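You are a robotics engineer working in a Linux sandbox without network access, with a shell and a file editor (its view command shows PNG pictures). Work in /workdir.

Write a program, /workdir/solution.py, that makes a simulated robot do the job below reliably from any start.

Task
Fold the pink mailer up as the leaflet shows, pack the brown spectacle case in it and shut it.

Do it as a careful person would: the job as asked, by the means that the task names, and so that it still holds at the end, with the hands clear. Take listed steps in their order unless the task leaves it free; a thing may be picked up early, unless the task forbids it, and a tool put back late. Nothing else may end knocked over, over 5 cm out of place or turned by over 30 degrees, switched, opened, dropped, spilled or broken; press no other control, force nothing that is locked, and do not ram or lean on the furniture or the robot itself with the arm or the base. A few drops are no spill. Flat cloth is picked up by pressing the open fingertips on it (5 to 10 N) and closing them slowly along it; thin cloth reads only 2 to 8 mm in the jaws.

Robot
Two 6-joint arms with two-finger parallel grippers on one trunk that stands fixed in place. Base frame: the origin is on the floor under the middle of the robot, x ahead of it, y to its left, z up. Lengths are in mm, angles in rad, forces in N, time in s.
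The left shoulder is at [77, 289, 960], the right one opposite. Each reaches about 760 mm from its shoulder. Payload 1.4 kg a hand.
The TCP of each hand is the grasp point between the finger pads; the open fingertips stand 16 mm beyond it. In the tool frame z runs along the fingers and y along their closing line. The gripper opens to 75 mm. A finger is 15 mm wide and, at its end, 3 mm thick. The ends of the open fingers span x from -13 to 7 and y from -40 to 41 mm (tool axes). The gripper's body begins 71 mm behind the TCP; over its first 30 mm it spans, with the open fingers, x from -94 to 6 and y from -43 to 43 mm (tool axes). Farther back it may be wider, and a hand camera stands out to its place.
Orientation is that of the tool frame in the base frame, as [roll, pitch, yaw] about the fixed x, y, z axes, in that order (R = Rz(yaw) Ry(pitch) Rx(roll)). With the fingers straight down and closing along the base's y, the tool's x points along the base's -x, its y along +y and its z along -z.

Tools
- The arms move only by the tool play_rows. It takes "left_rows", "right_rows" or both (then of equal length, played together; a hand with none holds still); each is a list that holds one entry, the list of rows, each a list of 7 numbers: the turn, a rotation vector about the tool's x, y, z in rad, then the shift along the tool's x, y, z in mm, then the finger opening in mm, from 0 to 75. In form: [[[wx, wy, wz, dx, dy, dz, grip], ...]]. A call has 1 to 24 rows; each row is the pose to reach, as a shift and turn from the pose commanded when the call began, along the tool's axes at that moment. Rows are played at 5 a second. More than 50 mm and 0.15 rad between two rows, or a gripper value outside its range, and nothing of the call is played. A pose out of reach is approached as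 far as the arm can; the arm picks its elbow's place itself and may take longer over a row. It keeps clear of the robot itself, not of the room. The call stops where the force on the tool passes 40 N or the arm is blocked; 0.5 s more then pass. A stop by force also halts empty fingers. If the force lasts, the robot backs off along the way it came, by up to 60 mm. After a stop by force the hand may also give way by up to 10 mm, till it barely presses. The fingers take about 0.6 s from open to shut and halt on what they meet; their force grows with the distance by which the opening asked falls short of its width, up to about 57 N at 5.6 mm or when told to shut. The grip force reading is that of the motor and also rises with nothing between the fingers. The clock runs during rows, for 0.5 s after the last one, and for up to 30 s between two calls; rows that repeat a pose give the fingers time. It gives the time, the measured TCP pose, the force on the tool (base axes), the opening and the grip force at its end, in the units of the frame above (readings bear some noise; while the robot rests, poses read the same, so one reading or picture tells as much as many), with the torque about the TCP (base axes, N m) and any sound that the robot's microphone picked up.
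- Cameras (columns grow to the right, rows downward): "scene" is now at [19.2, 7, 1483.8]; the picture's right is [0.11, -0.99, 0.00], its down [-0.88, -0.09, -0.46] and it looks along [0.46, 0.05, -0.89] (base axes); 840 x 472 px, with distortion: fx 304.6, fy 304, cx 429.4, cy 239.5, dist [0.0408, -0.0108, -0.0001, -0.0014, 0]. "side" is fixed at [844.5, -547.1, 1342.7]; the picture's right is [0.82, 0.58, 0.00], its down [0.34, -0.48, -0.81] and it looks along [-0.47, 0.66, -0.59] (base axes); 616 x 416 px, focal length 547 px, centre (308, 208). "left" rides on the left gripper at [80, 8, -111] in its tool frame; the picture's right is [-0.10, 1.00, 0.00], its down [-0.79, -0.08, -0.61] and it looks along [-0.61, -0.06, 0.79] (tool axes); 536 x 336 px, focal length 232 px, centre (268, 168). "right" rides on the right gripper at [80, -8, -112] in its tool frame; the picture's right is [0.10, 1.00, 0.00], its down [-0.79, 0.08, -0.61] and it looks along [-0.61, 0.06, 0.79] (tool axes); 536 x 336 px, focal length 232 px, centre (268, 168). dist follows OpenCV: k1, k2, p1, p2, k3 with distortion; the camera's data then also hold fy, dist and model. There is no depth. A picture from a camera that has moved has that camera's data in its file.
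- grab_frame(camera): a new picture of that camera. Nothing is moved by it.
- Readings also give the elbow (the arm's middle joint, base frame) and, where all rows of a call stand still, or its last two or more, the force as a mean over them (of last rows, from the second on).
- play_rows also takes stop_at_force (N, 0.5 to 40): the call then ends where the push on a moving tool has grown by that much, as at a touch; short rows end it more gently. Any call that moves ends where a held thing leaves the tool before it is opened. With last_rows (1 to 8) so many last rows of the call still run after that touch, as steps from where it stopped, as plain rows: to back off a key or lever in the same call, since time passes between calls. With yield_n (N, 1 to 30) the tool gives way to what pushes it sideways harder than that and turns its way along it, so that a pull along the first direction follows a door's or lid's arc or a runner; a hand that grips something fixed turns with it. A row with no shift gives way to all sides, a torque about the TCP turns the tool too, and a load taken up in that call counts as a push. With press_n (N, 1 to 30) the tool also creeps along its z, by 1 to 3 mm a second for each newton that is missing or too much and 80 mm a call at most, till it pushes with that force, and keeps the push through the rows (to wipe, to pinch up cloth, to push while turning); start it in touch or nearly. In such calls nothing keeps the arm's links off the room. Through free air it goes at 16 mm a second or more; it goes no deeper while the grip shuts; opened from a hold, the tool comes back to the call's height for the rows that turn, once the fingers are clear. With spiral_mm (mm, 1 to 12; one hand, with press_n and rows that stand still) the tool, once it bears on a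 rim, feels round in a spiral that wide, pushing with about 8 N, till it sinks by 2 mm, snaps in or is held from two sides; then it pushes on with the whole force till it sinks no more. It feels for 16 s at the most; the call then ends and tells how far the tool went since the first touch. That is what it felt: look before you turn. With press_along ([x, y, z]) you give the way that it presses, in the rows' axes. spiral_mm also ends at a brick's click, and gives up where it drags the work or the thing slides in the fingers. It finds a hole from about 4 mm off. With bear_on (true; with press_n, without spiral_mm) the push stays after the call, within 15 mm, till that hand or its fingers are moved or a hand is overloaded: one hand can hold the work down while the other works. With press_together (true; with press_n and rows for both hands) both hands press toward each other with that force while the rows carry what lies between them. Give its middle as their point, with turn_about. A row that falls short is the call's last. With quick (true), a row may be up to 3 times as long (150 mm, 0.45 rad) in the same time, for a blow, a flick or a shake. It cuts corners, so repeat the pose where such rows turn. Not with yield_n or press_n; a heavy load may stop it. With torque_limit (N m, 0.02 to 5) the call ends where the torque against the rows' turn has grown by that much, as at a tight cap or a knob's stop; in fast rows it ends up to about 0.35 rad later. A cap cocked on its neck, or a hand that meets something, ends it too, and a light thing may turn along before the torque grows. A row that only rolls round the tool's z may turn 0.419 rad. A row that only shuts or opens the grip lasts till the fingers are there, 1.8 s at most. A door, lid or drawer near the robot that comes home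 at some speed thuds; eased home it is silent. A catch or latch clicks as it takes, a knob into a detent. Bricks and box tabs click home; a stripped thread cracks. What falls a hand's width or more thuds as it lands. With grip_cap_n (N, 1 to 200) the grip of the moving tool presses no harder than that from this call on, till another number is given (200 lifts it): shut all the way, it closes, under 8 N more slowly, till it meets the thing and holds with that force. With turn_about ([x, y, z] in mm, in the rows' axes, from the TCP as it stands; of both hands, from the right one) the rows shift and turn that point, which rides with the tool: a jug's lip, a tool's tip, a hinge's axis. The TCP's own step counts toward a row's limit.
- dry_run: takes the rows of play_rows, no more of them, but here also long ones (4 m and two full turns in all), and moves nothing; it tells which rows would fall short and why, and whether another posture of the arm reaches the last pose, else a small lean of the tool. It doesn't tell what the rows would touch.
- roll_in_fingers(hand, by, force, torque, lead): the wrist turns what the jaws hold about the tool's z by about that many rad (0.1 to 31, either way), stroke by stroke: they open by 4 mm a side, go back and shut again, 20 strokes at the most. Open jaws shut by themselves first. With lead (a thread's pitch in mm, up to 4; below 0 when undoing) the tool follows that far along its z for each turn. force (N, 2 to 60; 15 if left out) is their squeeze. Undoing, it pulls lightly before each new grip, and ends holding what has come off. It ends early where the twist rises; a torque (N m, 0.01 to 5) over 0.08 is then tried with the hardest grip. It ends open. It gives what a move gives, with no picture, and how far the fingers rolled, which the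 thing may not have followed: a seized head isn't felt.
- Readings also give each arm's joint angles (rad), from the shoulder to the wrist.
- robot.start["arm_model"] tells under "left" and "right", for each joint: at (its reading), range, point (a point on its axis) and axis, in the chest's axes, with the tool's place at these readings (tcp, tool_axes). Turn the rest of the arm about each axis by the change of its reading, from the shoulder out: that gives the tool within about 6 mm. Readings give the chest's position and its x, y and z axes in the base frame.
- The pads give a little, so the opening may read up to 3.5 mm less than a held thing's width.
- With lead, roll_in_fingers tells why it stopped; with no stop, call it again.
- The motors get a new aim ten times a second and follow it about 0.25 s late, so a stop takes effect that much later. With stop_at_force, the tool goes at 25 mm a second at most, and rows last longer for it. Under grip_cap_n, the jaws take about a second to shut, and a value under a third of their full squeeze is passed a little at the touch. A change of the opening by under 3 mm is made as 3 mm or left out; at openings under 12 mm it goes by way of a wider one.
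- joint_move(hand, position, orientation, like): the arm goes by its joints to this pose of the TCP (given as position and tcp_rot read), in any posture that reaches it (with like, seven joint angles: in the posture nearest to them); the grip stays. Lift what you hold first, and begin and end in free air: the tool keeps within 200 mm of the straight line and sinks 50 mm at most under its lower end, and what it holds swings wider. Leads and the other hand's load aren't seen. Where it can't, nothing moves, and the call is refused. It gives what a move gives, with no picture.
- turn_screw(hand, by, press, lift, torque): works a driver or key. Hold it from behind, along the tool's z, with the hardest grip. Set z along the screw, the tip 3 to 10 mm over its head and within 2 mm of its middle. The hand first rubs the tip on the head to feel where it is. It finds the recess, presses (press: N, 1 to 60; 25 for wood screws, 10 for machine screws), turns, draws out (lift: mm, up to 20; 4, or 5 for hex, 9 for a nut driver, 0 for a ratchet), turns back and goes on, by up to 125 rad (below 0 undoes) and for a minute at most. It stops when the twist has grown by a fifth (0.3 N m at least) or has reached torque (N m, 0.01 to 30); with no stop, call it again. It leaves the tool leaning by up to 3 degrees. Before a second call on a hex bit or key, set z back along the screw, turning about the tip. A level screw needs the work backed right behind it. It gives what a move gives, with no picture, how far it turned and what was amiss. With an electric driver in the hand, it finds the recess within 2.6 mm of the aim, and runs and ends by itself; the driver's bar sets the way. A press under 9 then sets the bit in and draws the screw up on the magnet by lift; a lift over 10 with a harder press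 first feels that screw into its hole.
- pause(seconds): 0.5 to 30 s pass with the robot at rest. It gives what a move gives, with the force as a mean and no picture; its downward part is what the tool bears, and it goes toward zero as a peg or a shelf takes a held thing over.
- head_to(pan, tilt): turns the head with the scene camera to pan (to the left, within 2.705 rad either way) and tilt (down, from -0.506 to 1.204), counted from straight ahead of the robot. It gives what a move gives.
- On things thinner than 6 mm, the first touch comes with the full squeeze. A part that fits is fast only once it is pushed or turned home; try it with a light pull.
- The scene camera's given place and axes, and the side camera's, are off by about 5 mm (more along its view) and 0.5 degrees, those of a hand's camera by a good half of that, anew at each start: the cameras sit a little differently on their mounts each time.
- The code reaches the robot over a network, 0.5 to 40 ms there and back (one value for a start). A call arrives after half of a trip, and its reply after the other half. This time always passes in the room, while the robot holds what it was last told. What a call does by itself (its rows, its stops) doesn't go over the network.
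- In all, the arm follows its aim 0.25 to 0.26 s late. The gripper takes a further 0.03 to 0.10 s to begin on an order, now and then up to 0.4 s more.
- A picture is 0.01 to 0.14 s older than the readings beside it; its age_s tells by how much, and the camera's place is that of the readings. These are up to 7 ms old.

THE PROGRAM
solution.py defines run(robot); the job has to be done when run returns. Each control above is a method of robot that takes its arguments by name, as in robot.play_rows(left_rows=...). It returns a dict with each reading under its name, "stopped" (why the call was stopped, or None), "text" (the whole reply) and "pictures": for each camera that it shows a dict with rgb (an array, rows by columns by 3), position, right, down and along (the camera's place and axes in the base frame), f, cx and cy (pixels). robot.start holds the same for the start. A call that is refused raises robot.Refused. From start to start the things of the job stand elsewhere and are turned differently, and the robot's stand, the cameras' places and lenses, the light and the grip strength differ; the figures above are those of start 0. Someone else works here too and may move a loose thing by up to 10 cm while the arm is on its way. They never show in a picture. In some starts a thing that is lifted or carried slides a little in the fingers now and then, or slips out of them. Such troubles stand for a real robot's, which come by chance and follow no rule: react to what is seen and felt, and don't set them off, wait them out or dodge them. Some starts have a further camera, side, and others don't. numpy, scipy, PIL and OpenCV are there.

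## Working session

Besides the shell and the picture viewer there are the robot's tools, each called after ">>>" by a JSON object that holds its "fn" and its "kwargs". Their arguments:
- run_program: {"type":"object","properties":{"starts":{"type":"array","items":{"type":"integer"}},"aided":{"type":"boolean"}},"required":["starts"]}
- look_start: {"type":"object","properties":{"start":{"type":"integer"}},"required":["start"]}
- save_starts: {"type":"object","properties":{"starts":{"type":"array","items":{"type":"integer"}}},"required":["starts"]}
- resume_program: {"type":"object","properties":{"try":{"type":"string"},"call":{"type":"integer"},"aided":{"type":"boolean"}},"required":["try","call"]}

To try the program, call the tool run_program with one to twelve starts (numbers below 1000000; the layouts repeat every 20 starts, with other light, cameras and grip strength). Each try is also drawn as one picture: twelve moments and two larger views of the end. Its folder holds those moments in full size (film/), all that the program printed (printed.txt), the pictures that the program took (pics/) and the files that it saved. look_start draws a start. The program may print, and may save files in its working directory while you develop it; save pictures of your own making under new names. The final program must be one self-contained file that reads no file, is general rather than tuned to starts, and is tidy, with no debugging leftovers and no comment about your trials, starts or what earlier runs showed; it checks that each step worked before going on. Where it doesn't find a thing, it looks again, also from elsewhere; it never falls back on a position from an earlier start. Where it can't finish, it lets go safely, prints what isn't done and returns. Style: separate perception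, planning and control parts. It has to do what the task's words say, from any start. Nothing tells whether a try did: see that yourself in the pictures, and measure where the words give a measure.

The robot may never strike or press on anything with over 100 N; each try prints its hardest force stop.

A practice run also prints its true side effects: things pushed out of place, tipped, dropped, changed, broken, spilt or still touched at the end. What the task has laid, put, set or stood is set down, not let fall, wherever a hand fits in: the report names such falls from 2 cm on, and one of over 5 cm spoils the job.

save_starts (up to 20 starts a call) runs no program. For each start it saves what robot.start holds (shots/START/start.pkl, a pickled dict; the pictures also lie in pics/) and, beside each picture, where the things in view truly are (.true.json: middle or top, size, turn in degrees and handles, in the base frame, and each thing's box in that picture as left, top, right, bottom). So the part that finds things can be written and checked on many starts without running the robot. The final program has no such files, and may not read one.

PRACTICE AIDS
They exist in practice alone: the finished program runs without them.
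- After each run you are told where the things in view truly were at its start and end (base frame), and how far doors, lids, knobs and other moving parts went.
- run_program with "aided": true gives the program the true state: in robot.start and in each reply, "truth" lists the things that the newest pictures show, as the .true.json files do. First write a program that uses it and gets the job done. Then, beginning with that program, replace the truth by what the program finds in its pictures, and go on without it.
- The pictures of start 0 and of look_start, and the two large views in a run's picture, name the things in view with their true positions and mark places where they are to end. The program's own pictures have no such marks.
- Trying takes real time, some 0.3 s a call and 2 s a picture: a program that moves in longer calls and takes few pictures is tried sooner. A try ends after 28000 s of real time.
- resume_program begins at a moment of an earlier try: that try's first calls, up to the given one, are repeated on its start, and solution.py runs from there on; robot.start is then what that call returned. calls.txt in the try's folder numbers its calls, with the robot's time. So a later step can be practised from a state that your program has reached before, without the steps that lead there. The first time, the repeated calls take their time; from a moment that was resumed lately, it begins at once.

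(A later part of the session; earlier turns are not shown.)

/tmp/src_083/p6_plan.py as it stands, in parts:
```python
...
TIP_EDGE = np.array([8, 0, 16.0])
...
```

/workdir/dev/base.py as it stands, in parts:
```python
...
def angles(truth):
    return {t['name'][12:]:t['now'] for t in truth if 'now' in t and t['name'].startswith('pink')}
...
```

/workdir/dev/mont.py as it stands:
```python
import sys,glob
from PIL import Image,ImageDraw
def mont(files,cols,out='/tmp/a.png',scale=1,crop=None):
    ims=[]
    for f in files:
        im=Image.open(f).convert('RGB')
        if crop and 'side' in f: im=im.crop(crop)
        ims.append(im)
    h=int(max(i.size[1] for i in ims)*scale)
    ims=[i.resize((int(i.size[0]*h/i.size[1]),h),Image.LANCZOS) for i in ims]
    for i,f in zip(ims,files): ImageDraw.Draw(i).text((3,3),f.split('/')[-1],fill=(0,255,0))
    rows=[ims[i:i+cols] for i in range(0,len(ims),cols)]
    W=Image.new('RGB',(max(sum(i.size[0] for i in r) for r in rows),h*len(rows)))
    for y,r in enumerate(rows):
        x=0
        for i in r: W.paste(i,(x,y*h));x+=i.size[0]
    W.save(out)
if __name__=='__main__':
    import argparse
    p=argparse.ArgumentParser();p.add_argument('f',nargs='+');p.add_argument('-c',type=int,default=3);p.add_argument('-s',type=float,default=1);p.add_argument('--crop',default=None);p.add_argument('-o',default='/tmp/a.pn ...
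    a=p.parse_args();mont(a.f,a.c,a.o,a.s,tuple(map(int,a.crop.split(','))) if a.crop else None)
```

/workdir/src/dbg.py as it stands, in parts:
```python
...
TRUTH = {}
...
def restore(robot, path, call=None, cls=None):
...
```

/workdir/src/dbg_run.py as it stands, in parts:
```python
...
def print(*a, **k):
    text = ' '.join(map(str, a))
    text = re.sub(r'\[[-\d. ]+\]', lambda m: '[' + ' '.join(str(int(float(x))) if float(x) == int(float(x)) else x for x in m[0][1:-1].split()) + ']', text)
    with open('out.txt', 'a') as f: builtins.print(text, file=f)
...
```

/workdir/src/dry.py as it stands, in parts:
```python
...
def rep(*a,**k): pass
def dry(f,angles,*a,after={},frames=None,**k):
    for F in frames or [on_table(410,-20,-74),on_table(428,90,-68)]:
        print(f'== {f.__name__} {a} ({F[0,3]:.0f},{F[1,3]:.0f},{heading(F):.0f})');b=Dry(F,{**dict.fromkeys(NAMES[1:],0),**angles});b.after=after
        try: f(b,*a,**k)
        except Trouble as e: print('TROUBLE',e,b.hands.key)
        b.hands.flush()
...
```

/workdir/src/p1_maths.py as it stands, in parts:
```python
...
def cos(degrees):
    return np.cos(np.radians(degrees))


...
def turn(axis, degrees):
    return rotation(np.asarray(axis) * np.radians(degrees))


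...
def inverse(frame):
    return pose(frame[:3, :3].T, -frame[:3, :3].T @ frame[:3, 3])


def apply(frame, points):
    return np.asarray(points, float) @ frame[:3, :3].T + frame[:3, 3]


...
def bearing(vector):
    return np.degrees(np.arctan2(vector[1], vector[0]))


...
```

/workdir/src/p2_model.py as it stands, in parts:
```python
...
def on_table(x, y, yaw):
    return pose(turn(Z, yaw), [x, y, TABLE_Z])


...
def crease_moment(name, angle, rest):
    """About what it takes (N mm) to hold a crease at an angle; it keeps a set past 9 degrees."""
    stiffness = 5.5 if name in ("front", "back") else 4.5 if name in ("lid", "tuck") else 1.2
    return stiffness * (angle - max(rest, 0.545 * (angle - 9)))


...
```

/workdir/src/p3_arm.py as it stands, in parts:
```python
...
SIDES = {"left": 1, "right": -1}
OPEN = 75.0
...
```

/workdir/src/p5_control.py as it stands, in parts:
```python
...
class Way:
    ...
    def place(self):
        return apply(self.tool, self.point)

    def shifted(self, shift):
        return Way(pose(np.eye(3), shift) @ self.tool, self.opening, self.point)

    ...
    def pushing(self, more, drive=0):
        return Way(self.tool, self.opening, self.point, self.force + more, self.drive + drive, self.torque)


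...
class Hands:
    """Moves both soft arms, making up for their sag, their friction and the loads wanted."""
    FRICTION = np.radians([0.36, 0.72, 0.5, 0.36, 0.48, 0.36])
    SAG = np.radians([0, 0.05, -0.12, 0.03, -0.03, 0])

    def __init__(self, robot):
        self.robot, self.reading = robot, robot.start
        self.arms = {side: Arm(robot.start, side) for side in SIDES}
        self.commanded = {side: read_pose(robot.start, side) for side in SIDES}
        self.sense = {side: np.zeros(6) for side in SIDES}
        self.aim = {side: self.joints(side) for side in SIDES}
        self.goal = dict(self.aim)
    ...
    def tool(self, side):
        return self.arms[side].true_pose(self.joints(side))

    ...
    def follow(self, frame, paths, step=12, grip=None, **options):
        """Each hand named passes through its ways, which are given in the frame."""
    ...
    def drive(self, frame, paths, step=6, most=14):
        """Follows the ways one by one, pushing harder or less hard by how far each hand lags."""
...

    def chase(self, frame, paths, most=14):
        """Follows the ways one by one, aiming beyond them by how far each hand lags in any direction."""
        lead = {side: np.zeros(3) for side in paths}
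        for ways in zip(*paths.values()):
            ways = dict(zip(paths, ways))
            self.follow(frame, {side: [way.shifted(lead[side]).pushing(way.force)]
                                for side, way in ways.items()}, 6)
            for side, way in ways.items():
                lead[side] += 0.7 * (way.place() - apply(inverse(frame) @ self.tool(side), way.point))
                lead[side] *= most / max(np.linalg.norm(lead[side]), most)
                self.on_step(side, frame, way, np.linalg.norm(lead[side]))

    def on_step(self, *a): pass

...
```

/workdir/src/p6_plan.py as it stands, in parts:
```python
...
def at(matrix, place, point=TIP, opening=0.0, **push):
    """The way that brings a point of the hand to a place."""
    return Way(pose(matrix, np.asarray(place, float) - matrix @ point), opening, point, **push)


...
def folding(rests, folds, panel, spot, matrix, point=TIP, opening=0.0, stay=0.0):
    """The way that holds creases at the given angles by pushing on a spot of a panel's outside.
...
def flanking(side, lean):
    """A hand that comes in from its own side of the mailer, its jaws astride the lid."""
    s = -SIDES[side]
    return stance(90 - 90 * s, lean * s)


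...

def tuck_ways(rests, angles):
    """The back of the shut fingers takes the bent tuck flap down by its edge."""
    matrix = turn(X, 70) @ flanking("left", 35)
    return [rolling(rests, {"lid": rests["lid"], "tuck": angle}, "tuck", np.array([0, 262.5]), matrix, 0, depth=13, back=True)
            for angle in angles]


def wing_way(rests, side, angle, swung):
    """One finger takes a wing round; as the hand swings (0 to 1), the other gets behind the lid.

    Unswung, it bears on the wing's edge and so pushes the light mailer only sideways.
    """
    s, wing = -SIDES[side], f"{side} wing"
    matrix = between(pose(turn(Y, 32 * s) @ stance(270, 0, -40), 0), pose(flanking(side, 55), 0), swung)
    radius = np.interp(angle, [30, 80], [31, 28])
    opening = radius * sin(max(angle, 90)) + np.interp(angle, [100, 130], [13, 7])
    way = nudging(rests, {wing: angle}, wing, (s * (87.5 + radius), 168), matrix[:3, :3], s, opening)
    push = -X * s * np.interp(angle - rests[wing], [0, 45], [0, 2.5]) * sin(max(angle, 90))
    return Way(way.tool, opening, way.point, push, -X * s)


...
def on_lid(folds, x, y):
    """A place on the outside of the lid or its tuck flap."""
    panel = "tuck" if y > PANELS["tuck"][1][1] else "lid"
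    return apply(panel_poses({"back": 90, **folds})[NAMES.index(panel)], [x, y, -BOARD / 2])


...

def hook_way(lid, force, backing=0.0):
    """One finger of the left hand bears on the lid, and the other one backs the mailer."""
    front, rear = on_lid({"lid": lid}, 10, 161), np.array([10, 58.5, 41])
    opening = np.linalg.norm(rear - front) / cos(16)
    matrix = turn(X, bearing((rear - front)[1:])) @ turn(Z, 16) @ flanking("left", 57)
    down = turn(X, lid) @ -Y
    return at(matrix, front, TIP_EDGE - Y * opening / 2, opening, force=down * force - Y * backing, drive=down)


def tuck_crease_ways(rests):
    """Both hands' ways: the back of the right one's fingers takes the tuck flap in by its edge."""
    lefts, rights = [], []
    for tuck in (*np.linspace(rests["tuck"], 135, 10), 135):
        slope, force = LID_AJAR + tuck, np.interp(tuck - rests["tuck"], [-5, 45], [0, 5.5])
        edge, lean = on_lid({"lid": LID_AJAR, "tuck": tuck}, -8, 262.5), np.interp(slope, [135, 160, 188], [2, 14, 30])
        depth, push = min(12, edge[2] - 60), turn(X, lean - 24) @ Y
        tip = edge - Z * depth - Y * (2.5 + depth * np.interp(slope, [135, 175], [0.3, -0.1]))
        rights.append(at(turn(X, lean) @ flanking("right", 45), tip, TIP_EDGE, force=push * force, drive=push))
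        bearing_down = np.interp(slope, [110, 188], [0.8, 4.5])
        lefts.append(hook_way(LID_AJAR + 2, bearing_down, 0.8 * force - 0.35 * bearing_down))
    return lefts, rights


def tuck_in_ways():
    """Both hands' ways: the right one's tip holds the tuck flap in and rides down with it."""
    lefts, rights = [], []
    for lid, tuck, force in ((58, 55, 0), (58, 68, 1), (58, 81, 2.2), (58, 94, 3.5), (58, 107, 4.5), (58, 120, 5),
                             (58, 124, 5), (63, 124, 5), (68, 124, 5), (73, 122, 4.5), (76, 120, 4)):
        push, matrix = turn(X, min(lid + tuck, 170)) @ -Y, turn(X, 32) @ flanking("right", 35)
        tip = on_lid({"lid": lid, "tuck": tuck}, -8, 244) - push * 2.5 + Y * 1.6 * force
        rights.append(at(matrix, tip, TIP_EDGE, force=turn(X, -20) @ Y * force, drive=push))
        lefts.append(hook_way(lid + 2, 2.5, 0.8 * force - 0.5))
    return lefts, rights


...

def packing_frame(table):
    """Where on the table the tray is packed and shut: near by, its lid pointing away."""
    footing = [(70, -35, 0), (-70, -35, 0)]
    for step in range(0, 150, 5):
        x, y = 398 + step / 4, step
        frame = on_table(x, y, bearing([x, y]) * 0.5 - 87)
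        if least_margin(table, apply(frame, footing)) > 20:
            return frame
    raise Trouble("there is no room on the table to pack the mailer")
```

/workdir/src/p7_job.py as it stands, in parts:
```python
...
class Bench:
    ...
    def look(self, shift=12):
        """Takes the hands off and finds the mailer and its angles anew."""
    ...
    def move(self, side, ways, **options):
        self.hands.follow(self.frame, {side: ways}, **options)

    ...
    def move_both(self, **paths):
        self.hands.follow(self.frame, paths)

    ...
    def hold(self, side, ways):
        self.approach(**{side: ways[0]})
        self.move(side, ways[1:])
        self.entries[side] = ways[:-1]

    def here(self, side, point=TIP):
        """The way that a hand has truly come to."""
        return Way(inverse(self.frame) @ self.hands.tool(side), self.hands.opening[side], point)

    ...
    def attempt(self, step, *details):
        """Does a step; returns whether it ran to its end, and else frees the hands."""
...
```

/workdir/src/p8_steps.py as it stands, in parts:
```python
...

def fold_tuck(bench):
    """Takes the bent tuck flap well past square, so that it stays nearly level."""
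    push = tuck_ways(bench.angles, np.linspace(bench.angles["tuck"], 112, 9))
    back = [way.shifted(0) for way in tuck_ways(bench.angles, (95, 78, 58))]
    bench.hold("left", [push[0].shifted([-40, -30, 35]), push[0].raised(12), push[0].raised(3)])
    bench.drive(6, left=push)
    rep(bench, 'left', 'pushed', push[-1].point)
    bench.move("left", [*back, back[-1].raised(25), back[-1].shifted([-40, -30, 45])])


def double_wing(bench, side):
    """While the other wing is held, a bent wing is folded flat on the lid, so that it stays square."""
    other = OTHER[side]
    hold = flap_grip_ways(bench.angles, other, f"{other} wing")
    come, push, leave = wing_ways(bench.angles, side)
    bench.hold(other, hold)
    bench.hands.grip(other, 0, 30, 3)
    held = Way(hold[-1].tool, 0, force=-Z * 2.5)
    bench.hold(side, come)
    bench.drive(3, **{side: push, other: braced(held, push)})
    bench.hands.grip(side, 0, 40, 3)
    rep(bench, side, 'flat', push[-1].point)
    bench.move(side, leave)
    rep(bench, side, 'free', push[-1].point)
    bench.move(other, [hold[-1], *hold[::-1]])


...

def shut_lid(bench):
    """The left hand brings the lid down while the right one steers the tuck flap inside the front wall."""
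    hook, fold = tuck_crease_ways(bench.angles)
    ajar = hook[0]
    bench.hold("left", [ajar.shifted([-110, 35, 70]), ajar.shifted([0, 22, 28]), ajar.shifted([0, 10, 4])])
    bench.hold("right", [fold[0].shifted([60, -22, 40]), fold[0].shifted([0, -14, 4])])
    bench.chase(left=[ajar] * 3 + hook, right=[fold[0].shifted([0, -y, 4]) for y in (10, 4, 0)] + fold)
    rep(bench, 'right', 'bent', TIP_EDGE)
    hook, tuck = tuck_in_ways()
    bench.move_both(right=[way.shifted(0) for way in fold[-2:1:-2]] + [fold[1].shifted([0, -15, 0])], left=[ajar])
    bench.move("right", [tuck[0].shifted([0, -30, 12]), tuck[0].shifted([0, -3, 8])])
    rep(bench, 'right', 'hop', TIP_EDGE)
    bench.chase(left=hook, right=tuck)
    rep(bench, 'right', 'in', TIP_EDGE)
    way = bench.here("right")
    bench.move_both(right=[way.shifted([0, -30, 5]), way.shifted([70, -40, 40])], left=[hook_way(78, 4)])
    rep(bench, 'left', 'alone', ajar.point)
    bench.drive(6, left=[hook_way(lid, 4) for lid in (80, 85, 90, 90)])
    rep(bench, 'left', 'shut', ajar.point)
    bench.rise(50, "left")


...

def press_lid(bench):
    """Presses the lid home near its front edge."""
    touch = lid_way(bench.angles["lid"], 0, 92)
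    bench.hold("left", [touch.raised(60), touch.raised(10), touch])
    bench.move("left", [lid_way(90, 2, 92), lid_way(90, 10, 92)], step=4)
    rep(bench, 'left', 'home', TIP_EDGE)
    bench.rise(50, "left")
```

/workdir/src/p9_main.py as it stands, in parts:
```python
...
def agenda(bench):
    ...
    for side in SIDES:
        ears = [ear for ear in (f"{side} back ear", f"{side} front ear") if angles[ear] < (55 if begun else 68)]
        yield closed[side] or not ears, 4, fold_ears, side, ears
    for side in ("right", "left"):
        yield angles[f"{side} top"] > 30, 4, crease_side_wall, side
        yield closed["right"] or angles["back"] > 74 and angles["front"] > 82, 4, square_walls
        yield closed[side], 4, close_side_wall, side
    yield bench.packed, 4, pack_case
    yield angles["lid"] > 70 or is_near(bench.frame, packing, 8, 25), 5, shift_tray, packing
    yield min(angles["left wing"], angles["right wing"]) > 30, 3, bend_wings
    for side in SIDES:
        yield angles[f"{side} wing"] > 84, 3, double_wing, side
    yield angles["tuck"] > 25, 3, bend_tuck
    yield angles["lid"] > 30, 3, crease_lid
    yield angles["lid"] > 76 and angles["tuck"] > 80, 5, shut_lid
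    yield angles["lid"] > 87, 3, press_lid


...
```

```bash
cd /workdir/src; cp -r /workdir/src /tmp/src_096; python3 - <<'E'
import re
s=open('p6_plan.py').read()
a=s.index('def tuck_ways(rests, angles):'); b=s.index('def wing_way(')
s=s[:a]+s[b:]
a=s.index('def tuck_in_ways():'); b=s.index('def packing_frame(')
s=s[:a]+'''def tuck_in_ways(rests):
    """Both hands' ways: the right one's tip takes the tuck flap in by its face and rides down with it.

    The tip keeps its hold at first only while the lid springs against it, so the hook bears late.
    """
    lefts, rights, bent = [], [], rests["tuck"]
    for lid, tuck, hook, back in ((48, bent - 12, 46, 20), (54, bent + 3, 46, 20), (62, bent + 12, 46, 22), (62, 82, 46, 26),
                                  (60, 92, 48, 30), (58, 101, 54, 32), (57, 110, 58, 32), (57, 117, 59, 32), (57, 117, 59, 32),
                                  (62, 117, 64, 32), (67, 117, 69, 34), (71, 116, 73, 36), (73, 112, 76, 38), (73, 102, 77, 40)):
        way = folding({**rests, "back": 90}, {"lid": lid, "tuck": tuck}, "tuck", (-8, 248), turn(X, back) @ flanking("right", 35),
                      TIP_EDGE + Y * TUCK_SIDE)
        rights.append(way if tuck > bent else way.shifted(0))
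        lefts.append(hook_way(hook, 1.5 * (hook > lid), max(way.force[1] - 1.5, 0)))
    return lefts, rights


TUCK_SIDE = -2.5


'''+s[b:]
open('p6_plan.py','w').write(s)

s=open('p8_steps.py').read()
a=s.index('def fold_tuck(bench):'); b=s.index('def double_wing(')
s=s[:a]+s[b:]
a=s.index('def shut_lid(bench):'); b=s.index('def press_lid(')
s=s[:a]+'''def hook_lid(bench, hook):
    bench.hold("left", [hook.shifted([-110, 35, 70]), hook.shifted([0, 22, 28]), hook.shifted([0, 10, 4]), hook.shifted([0, 3, 0])])


def unhook_lid(bench):
    bench.move("left", bench.entries["left"][::-1])


def fold_tuck(bench):
    """While the left hand holds the lid ajar, the right one takes the tuck flap well past square."""
    hook, fold = tuck_crease_ways(bench.angles)
    hook_lid(bench, hook[0])
    bench.hold("right", [fold[0].shifted([60, -22, 40]), fold[0].shifted([0, -14, 4])])
    bench.chase(left=hook[:1] * 2 + hook, right=[fold[0].shifted([0, -y, 4]) for y in (6, 0)] + fold)
    rep(bench, 'right', 'bent', TIP_EDGE)
    bench.move_both(right=[way.shifted(0) for way in fold[-2:1:-2]] + [fold[1].shifted([0, -15, 0])], left=[hook[0].shifted([0, 5, 0])])
    bench.move("right", bench.entries["right"])
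    unhook_lid(bench)


def shut_lid(bench):
    """The left hand brings the lid down while the right one steers the tuck flap inside the front wall."""
    hook, tuck = tuck_in_ways(bench.angles)
    hook_lid(bench, hook[0])
    bench.hold("right", [tuck[0].shifted([50, -15, 40]), tuck[0].shifted([0, 0, 8])])
    bench.chase(left=hook, right=tuck)
    rep(bench, 'right', 'in', TIP_EDGE)
    way = bench.here("right")
    bench.move_both(right=[way.shifted([0, -20, 8]), way.shifted([70, -40, 40])], left=[hook_way(78, 4)])
    rep(bench, 'left', 'alone', hook[0].point)
    bench.drive(6, left=[hook_way(lid, 5) for lid in (82, 88)])
    rep(bench, 'left', 'shut', hook[0].point)
    unhook_lid(bench)


'''+s[b:]
open('p8_steps.py','w').write(s)

s=open('p5_control.py').read()
a=s.index('    def chase('); b=s.index('    def on_step(')
s=s[:a]+'''    def chase(self, frame, paths, most=16):
        """Follows both hands' ways one by one, aiming beyond them by how far each hand lags.

        The left hand backs the work; where it gives way along the frame's y, the right one follows.
        """
        lead = {side: np.zeros(3) for side in paths}
        for ways in zip(*paths.values()):
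            ways = dict(zip(paths, ways))
            self.follow(frame, {side: [way.shifted(lead[side]).pushing(way.force)]
                                for side, way in ways.items()}, 6)
            lags = {side: way.place() - apply(inverse(frame) @ self.tool(side), way.point)
                    for side, way in ways.items()}
            for side, way in ways.items():
                lead[side] += 0.7 * (lags[side] - lags["left"] * Y)
                lead[side] *= most / max(np.linalg.norm(lead[side]), most)
                self.on_step(side, frame, way, np.linalg.norm(lead[side]))

'''+s[b:]
open('p5_control.py','w').write(s)
s=open('p9_main.py').read()
s=s.replace('''    yield angles["lid"] > 76 and angles["tuck"] > 80, 5, shut_lid''','''    yield angles["tuck"] > 50, 4, fold_tuck
    yield angles["lid"] > 68 and angles["tuck"] > 80, 6, shut_lid''').replace('yield angles["lid"] > 70 or is_near','yield angles["lid"] > 25 or is_near')
open('p9_main.py','w').write(s)
E
cat > ../dev/t/g8.py <<'E'
exec(open('/workdir/src/dry.py').read())
A={'front':90,'back':90,'tuck':33,'lid':38,'left wing':94,'right wing':94}
for s in SIDES: A.update({f'{s} outer':90,f'{s} top':87,f'{s} inner':92,f'{s} front ear':90,f'{s} back ear':90})
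print((turn(X,32)@flanking('right',35))[:,1])
FR=[on_table(416,61,-83),on_table(398,0,-87)]
dry(fold_tuck,A,frames=FR)
A['tuck']=60
dry(shut_lid,A,frames=FR)
for l,r in zip(*tuck_in_ways(A)): print(r.place().round(),r.force.round(1),l.opening.round(),l.force.round(1))
E
python3 ../dev/t/g8.py
```

```text
[ 0.         -0.8480481  -0.52991926]
== fold_tuck () (416,61,-83)
  hook_lid:367 n38 rlim=10@13 llim=8@14 l:back=3@38 l:lid=-7@38 l:LW=7@38
  fold_tuck:378 n21 r:tuck=3@21
  fold_tuck:379 n23 l:back=1@11 l:lid=-6@5 r:front=5@17 r:tuck=-18@15 r:RW=6@21
  fold_tuck:381 n11 l:back=3@1 l:lid=-6@1 l:LW=7@1 r:front=7@5 r:tuck=-18@5 r:RW=6@3
  fold_tuck:382 n7 r:tuck=5@1
  unhook_lid:371 n14 l:back=8@1 l:lid=-4@1
== fold_tuck () (398,0,-87)
  hook_lid:367 n36 rlim=6@1 llim=7@14 l:back=3@36 l:lid=-7@36 l:LW=7@36
  fold_tuck:378 n20 r:tuck=3@20
  fold_tuck:379 n23 l:back=1@1 l:lid=-6@5 r:front=5@17 r:tuck=-18@15 r:RW=6@21
  fold_tuck:381 n11 l:back=3@1 l:lid=-6@1 l:LW=7@1 r:front=7@5 r:tuck=-18@5 r:RW=6@3
  fold_tuck:382 n7 r:tuck=5@1
  unhook_lid:371 n14 l:back=8@1 l:lid=-4@1
== shut_lid () (416,61,-83)
TROUBLE the left hand can't reach its place ('hook_lid', 367)
  hook_lid:367 n13 rlim=10@13
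== shut_lid () (398,0,-87)
TROUBLE the left hand can't reach its place ('hook_lid', 367)
  hook_lid:367 n13 rlim=6@1
[ -8. -56. 124.] [0. 0. 0.] 66.0 [0. 0. 0.]
[ -8. -60. 104.] [ 0.  -0.1 -0.6] 66.0 [0. 0. 0.]
[ -8. -64.  84.] [ 0.   1.3 -1.2] 66.0 [0. 0. 0.]
[ -8. -60.  80.] [ 0.   2.9 -1.6] 66.0 [ 0.  -1.4  0. ]
[ -8. -54.  81.] [ 0.   4.3 -2. ] 66.0 [ 0.  -2.8  0. ]
[ -8. -49.  83.] [-0.   5.5 -2.4] 65.0 [ 0. -4.  0.]
[ -8. -44.  83.] [ 0.   6.8 -2.9] 65.0 [ 0.  -6.1 -1.3]
[ -8. -40.  82.] [ 0.   8.  -3.3] 64.0 [ 0.  -7.3 -1.3]
[ -8. -40.  82.] [ 0.   8.  -3.3] 64.0 [ 0.  -7.3 -1.3]
[ -8. -43.  74.] [ 0.   8.2 -2.9] 64.0 [ 0.  -7.4 -1.3]
[ -8. -44.  65.] [ 0.   8.5 -2.3] 63.0 [ 0.  -7.5 -1.4]
[ -8. -45.  58.] [ 0.   8.4 -1.9] 62.0 [ 0.  -7.4 -1.4]
[ -8. -47.  54.] [ 0.   7.7 -1.6] 62.0 [ 0.  -6.6 -1.5]
[ -8. -53.  54.] [-0.   6.  -1.5] 62.0 [ 0.  -4.9 -1.5]
```

```bash
cd /workdir/src; python3 - <<'E'
s=open('p6_plan.py').read()
a=s.index('def hook_way('); b=s.index('def tuck_crease_ways(')
s=s[:a]+'''def hook_way(lid, force, backing=0.0, slack=0.0):
    """One finger of the left hand backs the mailer, and the other one bears on the lid, but for the slack."""
    front, rear = on_lid({"lid": lid}, 10, 161), np.array([10, 58.5, 41])
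    opening = min(np.linalg.norm(rear - front) / cos(16) + slack, OPEN)
    matrix = turn(X, bearing((rear - front)[1:])) @ turn(Z, 16) @ flanking("left", 57)
    down = turn(X, lid) @ -Y
    return at(matrix, front, TIP_EDGE - Y * (opening / 2 - slack), opening, force=down * force - Y * backing, drive=down)


'''+s[b:]
a=s.index('def tuck_in_ways('); b=s.index('def packing_frame(')
s=s[:a]+'''def tuck_in_ways(rests):
    """Both hands' ways: the right one's tip takes the tuck flap in by its face and rides down with it.

    The tip keeps its hold at first only while the lid springs against it, so the hook bears late.
    """
    lefts, rights, bent = [], [], rests["tuck"]
    for lid, tuck, slack, back in ((48, bent - 12, 11, 20), (55, bent + 3, 11, 20), (62, bent + 12, 11, 22), (62, 82, 11, 26),
                                   (60, 92, 10, 30), (58, 101, 4, 32), (57, 110, 0, 32), (57, 117, 0, 32), (57, 117, 0, 32),
                                   (62, 117, 0, 32), (67, 117, 0, 34), (71, 116, 0, 36), (73, 112, 0, 38), (73, 102, 0, 40)):
        way = folding({**rests, "back": 90}, {"lid": lid, "tuck": tuck}, "tuck", (-8, 248), turn(X, back) @ flanking("right", 35),
                      TIP_EDGE - Y * 2.5)
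        rights.append(way if tuck > bent else way.shifted(0))
        lefts.append(hook_way(59 if slack else lid + 2, 0 if slack else 1.5, max(way.force[1] - 1.5, 0), slack))
    return lefts, rights


'''+s[b:]
open('p6_plan.py','w').write(s)
s=open('p2_model.py').read()
s=s.replace('''    stiffness = 5.5 if name in ("front", "back") else 4.5 if name in ("lid", "tuck") else 1.2
    return stiffness * (angle - max(rest, 0.545 * (angle - 9)))''','''    bent = angle - max(rest, 0.545 * (angle - 9))
    if name in ("lid", "tuck"):
        return min(4.5 * bent, 200)
    return (5.5 if name in ("front", "back") else 1.2) * bent''')
open('p2_model.py','w').write(s)
E
python3 ../dev/t/g8.py | sed -n '16,32p'
cat > x_b.py <<'E'
def main(robot):
    b = restore(robot, '/workdir/runs/091_start1/s25.pkl'); TRUTH['verbose']=1
    b.attempt(fold_tuck); b.look()
    b.attempt(shut_lid); b.look()
    if b.angles['lid'] > 65: b.attempt(press_lid); b.look()
E
./mk x_b.py
```

```text
== shut_lid () (416,61,-83)
  hook_lid:367 n38 rlim=10@13 llim=7@14 l:back=3@38 l:lid=-6@38 l:tuck=7@38 l:LW=7@38
  shut_lid:390 n23 r:tuck=-1@23
  shut_lid:391 n24 l:back=1@23 l:lid=-13@21 l:tuck=2@21 l:LW=3@23 r:front=-0@24 r:tuck=-8@15
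  shut_lid:394 n9 l:back=0@9 l:lid=-12@9 l:tuck=2@1 l:LW=1@9 r:front=7@1
  shut_lid:396 n2 l:back=-0@2 l:lid=-18@2 l:tuck=-2@2 l:LW=-4@2
  unhook_lid:371 n17 llim=12@17 l:back=3@1 l:lid=-11@1 l:tuck=1@1 l:LW=0@1
== shut_lid () (398,0,-87)
  hook_lid:367 n36 rlim=6@1 llim=7@14 l:back=3@36 l:lid=-6@36 l:tuck=7@36 l:LW=7@36
  shut_lid:390 n22 r:tuck=-1@22
  shut_lid:391 n24 l:back=1@23 l:lid=-13@21 l:tuck=2@21 l:LW=3@23 r:front=-0@24 r:tuck=-8@15
  shut_lid:394 n9 l:back=0@9 l:lid=-12@9 l:tuck=2@1 l:LW=1@9 rlim=8@9 r:front=7@1
  shut_lid:396 n2 l:back=-0@2 l:lid=-18@2 l:tuck=-2@2 l:LW=-4@2
  unhook_lid:371 n17 l:back=3@1 l:lid=-11@1 l:tuck=1@1 l:LW=0@1Traceback (most recent call last):
  File "/workdir/src/../dev/t/g8.py", line 9, in <module>
    for l,r in zip(*tuck_in_ways(A)): print(r.place().round(),r.force.round(1),l.opening.round(),l.force.round(1))
                                                                               ^^^^^^^^^^^^^^^
AttributeError: 'float' object has no attribute 'round'
```

>>> {"fn": "resume_program", "kwargs": {"try": "091_start1", "call": 678, "aided": true}}

```text
start 1: the program ran to its end; ended at 1086 s after 58 calls; force stops 0; side effects: none; picture: runs/097_start1/film.png
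truly, at the start (base frame, mm): pink mailer middle [473.0, 84.0, 741.0], turned -68.0 degrees; brown spectacle case middle [722.0, -31.0, 756.0], turned -129.0 degrees; pink mailer inside top [477.0, 85.0, 743.0], turned -68.0 degrees; pink mailer left front ear middle [354.0, 165.0, 741.0], turned to -0.0 degrees (shut 90.0, open 0.0); pink mailer left outer wall middle [428.0, 199.0, 741.0], turned to -0.0 degrees (shut 90.0, open 0.0); pink mailer left wall top middle [417.0, 226.0, 741.0], turned to 0.0 degrees (shut 90.0, open 0.0); pink mailer left inner wall middle [407.0, 252.0, 741.0], turned to 0.0 degrees (shut 90.0, open 0.0); pink mailer front wall middle [397.0, 54.0, 741.0], turned to 0.0 degrees (shut 90.0, open 0.0); pink mailer left back ear middle [505.0, 225.0, 741.0], turned to 0.0 degrees (shut 90.0, open 0.0); pink mailer right front ear middle [442.0, -57.0, 741.0], turned to -0.0 degrees (shut 90.0, open 0.0); pink mailer back wall middle [550.0, 114.0, 741.0], turned to -0.0 degrees (shut 90.0, open 0.0); pink mailer left lid wing middle [587.0, 242.0, 741.0], turned to 0.0 degrees (shut 90.0, open 0.0); pink mailer right outer wall middle [519.0, -31.0, 741.0], turned to -0.0 degrees (shut 90.0, open 0.0); pink mailer right wall top middle [529.0, -58.0, 741.0], turned to 0.0 degrees (shut 90.0, open 0.0); pink mailer right inner wall middle [540.0, -85.0, 741.0], turned to 0.0 degrees (shut 90.0, open 0.0); pink mailer lid middle [624.0, 144.0, 741.0], turned to -0.0 degrees (shut 90.0, open 0.0)
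truly, at the end (base frame, mm): pink mailer middle [419.0, 66.0, 741.0], turned -79.0 degrees; brown spectacle case middle [421.0, 68.0, 759.0], turned -78.0 degrees; pink mailer inside top [423.0, 67.0, 743.0], turned -79.0 degrees; pink mailer left lid wing middle [410.0, 152.0, 826.0], turned to 93.5 degrees (shut 90.0, open 0.0); pink mailer right lid wing middle [443.0, -17.0, 826.0], turned to 93.4 degrees (shut 90.0, open 0.0); pink mailer tuck flap middle [388.0, 60.0, 877.0], turned to 59.2 degrees (shut 90.0, open 0.0); pink mailer right wall top middle [437.0, -27.0, 793.0], turned to 83.9 degrees (shut 90.0, open 0.0); pink mailer left wall top middle [401.0, 160.0, 793.0], turned to 87.3 degrees (shut 90.0, open 0.0); pink mailer right outer wall middle [438.0, -31.0, 767.0], turned to 89.5 degrees (shut 90.0, open 0.0); pink mailer right inner wall middle [436.0, -24.0, 768.0], turned to 95.3 degrees (shut 90.0, open 0.0); pink mailer left outer wall middle [400.0, 163.0, 767.0], turned to 89.4 degrees (shut 90.0, open 0.0); pink mailer lid middle [442.0, 70.0, 836.0], turned to 37.6 degrees (shut 90.0, open 0.0); pink mailer left inner wall middle [402.0, 156.0, 768.0], turned to 91.9 degrees (shut 90.0, open 0.0); pink mailer front wall middle [363.0, 55.0, 767.0], turned to 90.2 degrees (shut 90.0, open 0.0); pink mailer back wall middle [475.0, 77.0, 767.0], turned to 89.8 degrees (shut 90.0, open 0.0); leaflet middle [681.0, 413.0, 873.0], turned -51.0 degrees
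truly, parts that move: pink mailer left front ear turns from 90 (shut) to 0 (open) degrees: -0 at the start, -0 to -0 on the way, -0 at the end; pink mailer left outer wall turns from 90 (shut) to 0 (open) degrees: -0 at the start, -0 to 89.5 on the way, 89.4 at the end; pink mailer left wall top turns from 90 (shut) to 0 (open) degrees: 0 at the start, 0 to 87.3 on the way, 87.3 at the end; pink mailer left inner wall turns from 90 (shut) to 0 (open) degrees: 0 at the start, 0 to 91.9 on the way, 91.9 at the end; pink mailer front wall turns from 90 (shut) to 0 (open) degrees: 0 at the start, 0 to 90.5 on the way, 90.2 at the end; pink mailer left back ear turns from 90 (shut) to 0 (open) degrees: 0 at the start, 0 to 0 on the way, 0 at the end; pink mailer right front ear turns from 90 (shut) to 0 (open) degrees: -0 at the start, -0 to -0 on the way, -0 at the end; pink mailer back wall turns from 90 (shut) to 0 (open) degrees: -0 at the start, -0 to 91.5 on the way, 89.8 at the end
```

```bash
/workdir/last | grep -v '~~' | cut -c1-140
```

```text
/workdir/runs/097_start1
  l [10 14 81] err [0 3 0] F1+0 box [-1 -1 0] lid=54
  l [10 14 81] err [0 3 0] F1+0 box [-1 -1 0] 
  l [10 14 81] err [0 3 0] F1+0 box [-1 -1 0] 
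  r [-8 -83 99] err [0 5 0] F1+2 box [-1 -1 0] 
  l [11 11 82] err [1 0 1] F2+1 box [-1 -1 0] lid=55 tuck=38
  r [-8 -84 92] err [0 3 1] F2+0 box [-1 -1 0] 
  l [11 7 81] err [1 -3 0] F3+2 box [0 -1 1] lid=58 tuck=45
  r [-7 -85 80] err [1 0 -2] F3+3 box [0 -1 1] 
  l [11 7 80] err [1 -4 -1] F4+2 box [0 -1 1] lid=58 tuck=52
  r [-7 -84 73] err [1 -3 -1] F4+4 box [0 -1 1] 
  l [10 6 79] err [0 -5 -1] F5+2 box [0 -1 1] tuck=64
  r [-7 -79 64] err [1 -4 -3] F6+6 box [0 -1 1] 
  l [10 6 79] err [0 -5 -1] F5+2 box [0 -2 1] tuck=69
  r [-5 -73 59] err [3 -6 -3] F6+8 box [0 -2 1] 
  l [10 7 79] err [0 -4 -1] F6+2 box [0 -2 2] tuck=75
  r [-6 -67 56] err [2 -10 -4] F6+11 box [0 -2 2] 
  l [9 9 83] err [-1 -2 3] F6+1 box [0 -4 4] lid=55 tuck=88
  r [-7 -54 57] err [1 -6 -3] F6+14 box [0 -4 4] 
  l [12 10 86] err [2 -1 6] F6+5 box [0 -4 4] lid=52 tuck=101
  r [-7 -41 58] err [1 -2 -2] F6+15 box [0 -4 4] 
  l [11 12 85] err [1 1 5] F6+9 box [0 -4 4] lid=51 tuck=112
  r [-7 -32 57] err [1 -2 -3] F6+16 box [0 -4 4] 
  l [12 15 84] err [2 4 4] F6+12 box [0 -4 4] lid=50 tuck=115
  r [-9 -31 58] err [-1 -1 -2] F6+16 box [0 -4 4] 
bent    r tip [-9 -31 58] err [7 -7 -14] rot 3 f [0 -7 -3] w0/11N box [0 -4 4] lid=50 tuck=115
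LOOK26 call 705 t1044 at 418,64,-83 moved [1 -3 2] vs [0 1 1] 0.58 front=90 back=91 lid=38 tuck=60 LO=90 LT=87 LI=92 LFE=90 LBE=90 LW=94 RO=
  l [11 16 84] err [1 5 2] F0+2 box [0 -1 -1] lid=50
  l [11 16 82] err [1 5 1] F0+3 box [0 -1 -1] lid=53 tuck=64
  r [-7 -59 101] err [1 2 -1] F1+6 box [0 -1 -1] 
  l [10 15 80] err [0 3 -1] F0+2 box [-1 -1 5] lid=59 tuck=72
  r [-7 -54 85] err [1 9 1] F2+2 box [-1 -1 5] 
  l [10 13 80] err [0 1 -2] F1+2 box [-1 -2 6] tuck=77
  r [-7 -52 82] err [1 7 2] F3+3 box [-1 -2 6] 
  l [11 10 80] err [1 -1 -1] F3+2 box [-1 -2 5] lid=57 tuck=83
  r [-6 -49 84] err [2 6 3] F5+9 box [-1 -2 5] 
  l [10 8 84] err [0 -3 3] F4+3 box [-1 -2 4] lid=55 tuck=92
  r [-7 -45 85] err [1 4 2] F6+14 box [-1 -2 4] 
  l [11 7 82] err [1 -4 1] F5+4 box [-1 -2 3] lid=56 tuck=95
  r [-7 -45 82] err [1 -1 -1] F7+16 box [-1 -2 3] 
  l [10 7 81] err [0 -4 0] F6+4 box [-1 -2 3] lid=58 tuck=99
  r [-8 -45 79] err [0 -4 -3] F7+15 box [-1 -2 3] 
  l [10 7 81] err [0 -4 0] F6+4 box [-1 -2 3] 
  r [-8 -45 80] err [0 -4 -2] F7+15 box [-1 -2 3] 
  l [9 5 76] err [-1 -4 -1] F6+3 box [-1 -3 2] lid=63 tuck=97
  r [-7 -44 79] err [1 -2 6] F7+16 box [-1 -3 2] 
  l [9 3 74] err [-1 -4 1] F6+3 box [-1 -3 2] lid=65
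  r [-11 -47 69] err [-3 -3 4] F7+16 box [-1 -3 2] 
  l [11 2 74] err [1 -3 4] F6+6 box [-1 -3 2] 
  r [-13 -48 64] err [-5 -3 6] F7+16 box [-1 -3 2] 
  l [12 2 74] err [2 -3 6] F6+11 box [-1 -3 2] 
  r [-13 -49 58] err [-5 -2 4] F7+16 box [-1 -3 2] 
  l [14 2 74] err [4 -4 6] F5+16 box [-1 -3 2] 
  r [-4 -52 53] err [4 1 -1] F6+16 box [-1 -3 2] 
in      r tip [-4 -54 51] err [1 13 9] rot 3 f [2 -3 2] w0/11N box [-1 -3 2] lid=65 tuck=97
alone   l tip [8 4 57] err [-1 -5 -6] rot 1 f [0 3 3] w62/1N box [-2 -4 -6] lid=81 tuck=60
  l [7 -1 55] err [-3 -4 -7] F5-2 box [-2 -4 -6] lid=85 tuck=58
  l [10 3 55] err [0 0 -1] F5-2 box [-2 -4 -6] 
shut    l tip [9 6 54] err [0 0 -1] rot 0 f [1 1 2] w58/1N box [-2 -4 -6] lid=85 tuck=57
LOOK27 call 736 t1086 at 426,66,-79 moved [4 -1 8] vs [0 1 0] 0.63 front=90 back=90 lid=38 tuck=59 LO=89 LT=87 LI=92 LFE=90 LBE=90 LW=94 RO=
```

```bash
cd /workdir/src; python3 - <<'E'
s=open('p5_control.py').read()
a=s.index('    def chase('); b=s.index('    def on_step(')
s=s[:a]+'''    def chase(self, frame, paths, most=20):
        """Follows both hands' ways one by one, aiming beyond them by how far each hand lags.

        The left hand backs the work. Where it gives way along the frame's y, the right one
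        follows, and that one also pushes harder as it lags.
        """
        lead, extra = {side: np.zeros(3) for side in paths}, dict.fromkeys(paths, 0.0)
        for ways in zip(*paths.values()):
            ways = dict(zip(paths, ways))
            self.follow(frame, {side: [way.shifted(lead[side]).pushing(way.force + way.drive * extra[side])]
                                for side, way in ways.items()}, 6)
            lags = {side: way.place() + way.force * self.FLEX - apply(inverse(frame) @ self.tool(side), way.point)
                    for side, way in ways.items()}
            for side, way in ways.items():
                lag = lags[side] - lags["left"] * Y
                lead[side] += 0.6 * lag
                lead[side] *= most / max(np.linalg.norm(lead[side]), most)
                if side == "right" and way.force @ way.drive > 2:
                    extra[side] = np.clip(extra[side] + 0.13 * lag @ way.drive, -3, 6)
                self.on_step(side, frame, way, extra[side])

'''+s[b:]
s=s.replace('''    SAG = np''','''    FLEX = 0.55
    SAG = np''')
open('p5_control.py','w').write(s)
s=open('p6_plan.py').read()
s=s.replace("(57, 117, 0, 32), (57, 117, 0, 32),","(56, 119, 0, 32), (56, 119, 0, 32), (56, 119, 0, 32),").replace("(62, 117, 0, 32), (67, 117, 0, 34), (71, 116, 0, 36)","(62, 119, 0, 32), (67, 119, 0, 34), (71, 117, 0, 36)")
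open('p6_plan.py','w').write(s)
E
./mk x_b.py
```

```text
(no output)
```

>>> {"fn": "resume_program", "kwargs": {"try": "091_start1", "call": 678, "aided": true}}

```text
start 1: the program ran to its end; ended at 1101 s after 70 calls; force stops 0; side effects: none; picture: runs/098_start1/film.png
truly, at the start (base frame, mm): pink mailer middle [473.0, 84.0, 741.0], turned -68.0 degrees; brown spectacle case middle [722.0, -31.0, 756.0], turned -129.0 degrees; pink mailer inside top [477.0, 85.0, 743.0], turned -68.0 degrees; pink mailer left front ear middle [354.0, 165.0, 741.0], turned to -0.0 degrees (shut 90.0, open 0.0); pink mailer left outer wall middle [428.0, 199.0, 741.0], turned to -0.0 degrees (shut 90.0, open 0.0); pink mailer left wall top middle [417.0, 226.0, 741.0], turned to 0.0 degrees (shut 90.0, open 0.0); pink mailer left inner wall middle [407.0, 252.0, 741.0], turned to 0.0 degrees (shut 90.0, open 0.0); pink mailer front wall middle [397.0, 54.0, 741.0], turned to 0.0 degrees (shut 90.0, open 0.0); pink mailer left back ear middle [505.0, 225.0, 741.0], turned to 0.0 degrees (shut 90.0, open 0.0); pink mailer right front ear middle [442.0, -57.0, 741.0], turned to -0.0 degrees (shut 90.0, open 0.0); pink mailer back wall middle [550.0, 114.0, 741.0], turned to -0.0 degrees (shut 90.0, open 0.0); pink mailer left lid wing middle [587.0, 242.0, 741.0], turned to 0.0 degrees (shut 90.0, open 0.0); pink mailer right outer wall middle [519.0, -31.0, 741.0], turned to -0.0 degrees (shut 90.0, open 0.0); pink mailer right wall top middle [529.0, -58.0, 741.0], turned to 0.0 degrees (shut 90.0, open 0.0); pink mailer right inner wall middle [540.0, -85.0, 741.0], turned to 0.0 degrees (shut 90.0, open 0.0); pink mailer lid middle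 [624.0, 144.0, 741.0], turned to -0.0 degrees (shut 90.0, open 0.0)
truly, at the end (base frame, mm): pink mailer right wall top middle [414.0, -32.0, 793.0], turned to 83.9 degrees (shut 90.0, open 0.0); pink mailer left wall top middle [397.0, 158.0, 793.0], turned to 87.3 degrees (shut 90.0, open 0.0); pink mailer right outer wall middle [414.0, -35.0, 767.0], turned to 89.5 degrees (shut 90.0, open 0.0); pink mailer right lid wing middle [413.0, -23.0, 772.0], turned to 93.4 degrees (shut 90.0, open 0.0); pink mailer right inner wall middle [413.0, -28.0, 768.0], turned to 95.3 degrees (shut 90.0, open 0.0); pink mailer left lid wing middle [398.0, 149.0, 772.0], turned to 93.6 degrees (shut 90.0, open 0.0); pink mailer left outer wall middle [397.0, 161.0, 767.0], turned to 89.4 degrees (shut 90.0, open 0.0); pink mailer left inner wall middle [398.0, 154.0, 768.0], turned to 91.9 degrees (shut 90.0, open 0.0); pink mailer lid middle [406.0, 63.0, 790.0], turned to 91.0 degrees (shut 90.0, open 0.0); pink mailer front wall middle [349.0, 58.0, 767.0], turned to 89.1 degrees (shut 90.0, open 0.0); pink mailer tuck flap middle [352.0, 58.0, 766.0], turned to 88.5 degrees (shut 90.0, open 0.0); pink mailer back wall middle [461.0, 68.0, 767.0], turned to 91.4 degrees (shut 90.0, open 0.0); leaflet middle [681.0, 413.0, 873.0], turned -51.0 degrees
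truly, parts that move: pink mailer left front ear turns from 90 (shut) to 0 (open) degrees: -0 at the start, -0 to -0 on the way, -0 at the end; pink mailer left outer wall turns from 90 (shut) to 0 (open) degrees: -0 at the start, -0 to 89.5 on the way, 89.4 at the end; pink mailer left wall top turns from 90 (shut) to 0 (open) degrees: 0 at the start, 0 to 87.3 on the way, 87.3 at the end; pink mailer left inner wall turns from 90 (shut) to 0 (open) degrees: 0 at the start, 0 to 91.9 on the way, 91.9 at the end; pink mailer front wall turns from 90 (shut) to 0 (open) degrees: 0 at the start, 0 to 90.1 on the way, 89.1 at the end; pink mailer left back ear turns from 90 (shut) to 0 (open) degrees: 0 at the start, 0 to 0 on the way, 0 at the end; pink mailer right front ear turns from 90 (shut) to 0 (open) degrees: -0 at the start, -0 to -0 on the way, -0 at the end; pink mailer back wall turns from 90 (shut) to 0 (open) degrees: -0 at the start, -0 to 91.5 on the way, 91.4 at the end
```

```bash
/workdir/last | grep -v '~~' | cut -c1-140 | python3 -c "
import sys
p=''
for l in sys.stdin:
    l=l.rstrip()
    if l.startswith('  l') and not p: p=l[l.index('err'):l.index('box')];continue
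    print(l,'| l',p) if p else print(l); p=''
"
```

```text
/workdir/runs/098_start1
  l [11 13 81] err [1 3 1] F1+0 box [-1 -1 0] | l err [1 3 1] F1+0 
  r [-7 -84 99] err [1 4 0] F1+0 box [-1 -1 0] | l err [1 2 0] F1+0 
  r [-7 -86 90] err [1 1 0] F2+0 box [-1 -1 0] | l err [0 -1 -1] F2+0 
  r [-7 -85 79] err [1 -1 -2] F3-0 box [-1 -1 0] | l err [0 -3 -1] F3+0 
  r [-8 -81 72] err [0 -1 -2] F4+0 box [-1 -2 2] | l err [0 -2 -1] F4+0 
  r [-8 -75 63] err [0 0 -4] F6+1 box [-1 -2 2] | l err [0 -3 -1] F5+0 
  r [-6 -67 57] err [2 -1 -4] F6+1 box [-1 -2 2] | l err [0 -3 -1] F5+0 
  r [-6 -58 54] err [2 -1 -6] F6+1 box [-1 -2 2] | l err [1 -3 0] F6+0 
  r [-6 -39 58] err [2 8 -2] F6+0 box [-1 -2 2] | l err [2 -3 4] F6+0 
  r [-6 -33 59] err [2 5 -1] F6+0 box [-1 -2 2] | l err [2 -1 4] F6+0 
  r [-6 -22 63] err [2 8 3] F6+0 box [-1 -3 -1] | l err [1 3 2] F6+0 
  r [-6 -20 65] err [2 10 5] F6+0 box [-1 -3 -2] | l err [0 5 0] F6+0 
bent    r tip [-6 -20 65] err [9 4 -5] rot 3 f [4 -9 0] w0/11N box [-1 -3 -2] lid=47 tuck=135
LOOK26 call 705 t1043 at 415,63,-84 moved [-1 -2 -1] vs [1 2 1] 0.62 front=90 back=91 lid=38 tuck=70 LO=90 LT=87 LI=92 LFE=90 LBE=90 LW=94 R
  l [10 16 80] err [0 4 -1] F0+0 box [-1 -2 -1] lid=54 tuck=73 | l err [1 5 2] F0+0 
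  r [-7 -57 96] err [1 1 -2] F1+0 box [-1 -2 -1]
  r [-7 -53 80] err [1 6 0] F2+0 box [-1 -2 2] | l err [-1 0 -1] F0+0 
  r [-6 -57 80] err [2 3 -1] F2+0 box [-1 -2 2] | l err [0 3 2] F0+0 
  r [-5 -50 79] err [3 4 -2] F3-0 box [-1 -2 3] | l err [2 0 3] F1+0 
  r [-6 -44 80] err [2 5 -2] F5-1 box [-1 -2 2] | l err [2 -2 3] F3+0 
  r [-8 -40 81] err [0 4 -2] F6-1 box [-1 -1 1] | l err [2 -4 2] F5+0 
  r [-8 -35 81] err [0 3 -3] F7-1 box [-1 -1 1] | l err [1 -4 1] F6+0 
  r [-6 -35 81] err [2 3 -3] F7-1 box [-1 -1 1] | l err [1 -4 1] F6+0 
  r [-6 -36 81] err [2 2 -3] F7-1 box [-1 -1 1] | l err [1 -4 1] F6+0 
  r [-6 -41 73] err [2 1 -1] F7-1 box [-1 -3 -1] | l err [-1 -5 -1] F6+0 
  r [-6 -42 64] err [2 1 -1] F7-1 box [-1 -2 -1] | l err [-1 -6 -1] F6+0 
  r [-7 -43 56] err [1 2 -2] F7-1 box [-1 -2 -2] | l err [-1 -6 -1] F6+0 
  r [-7 -46 52] err [1 1 -2] F6-2 box [-1 -2 -2] | l err [0 -6 -1] F5+0 
  r [-10 -53 54] err [-2 0 0] F5-2 box [-1 -2 -2] | l err [0 -5 -1] F4+0 
in      r tip [-10 -54 53] err [8 4 -6] rot 2 f [0 0 -1] w0/11N box [-1 -2 -2] lid=73 tuck=102
alone   l tip [9 5 59] err [0 -3 -5] rot 1 f [0 2 2] w61/0N box [-1 -2 -2] lid=79 tuck=99
  l [10 5 56] err [0 2 0] F5-1 box [-1 -2 -2] | l err [-2 -2 -5] F5-1 
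shut    l tip [9 8 55] err [0 2 0] rot 0 f [1 0 3] w61/0N box [-1 -2 -2] lid=83 tuck=96
LOOK27 call 737 t1085 at 412,63,-85 moved [0 -1 -2] vs [0 1 -1] 0.71 front=90 back=92 lid=83 tuck=96 LO=90 LT=87 LI=92 LFE=90 LBE=90 LW=94 R
home    l tip [-12 -40 47] err [-2 -5 -7] rot 1 f [0 1 10] w0/36N box [0 -1 1] lid=91 tuck=88
LOOK28 call 748 t1100 at 412,64,-85 moved [0 0 0] vs [0 1 -1] 0.77 front=89 back=91 lid=91 tuck=88 LO=89 LT=87 LI=92 LFE=90 LBE=90 LW=94 RO=
```

```bash
cd /workdir; ls runs/098_start1/pics | tail -8; python3 dev/mont.py $(ls runs/098_start1/pics/*.png | tail -4) -c 2 -s 0.8
```

```text
805_left.json
805_left.png
806_right.json
806_right.png
807_scene.json
807_scene.png
808_side.json
808_side.png
```

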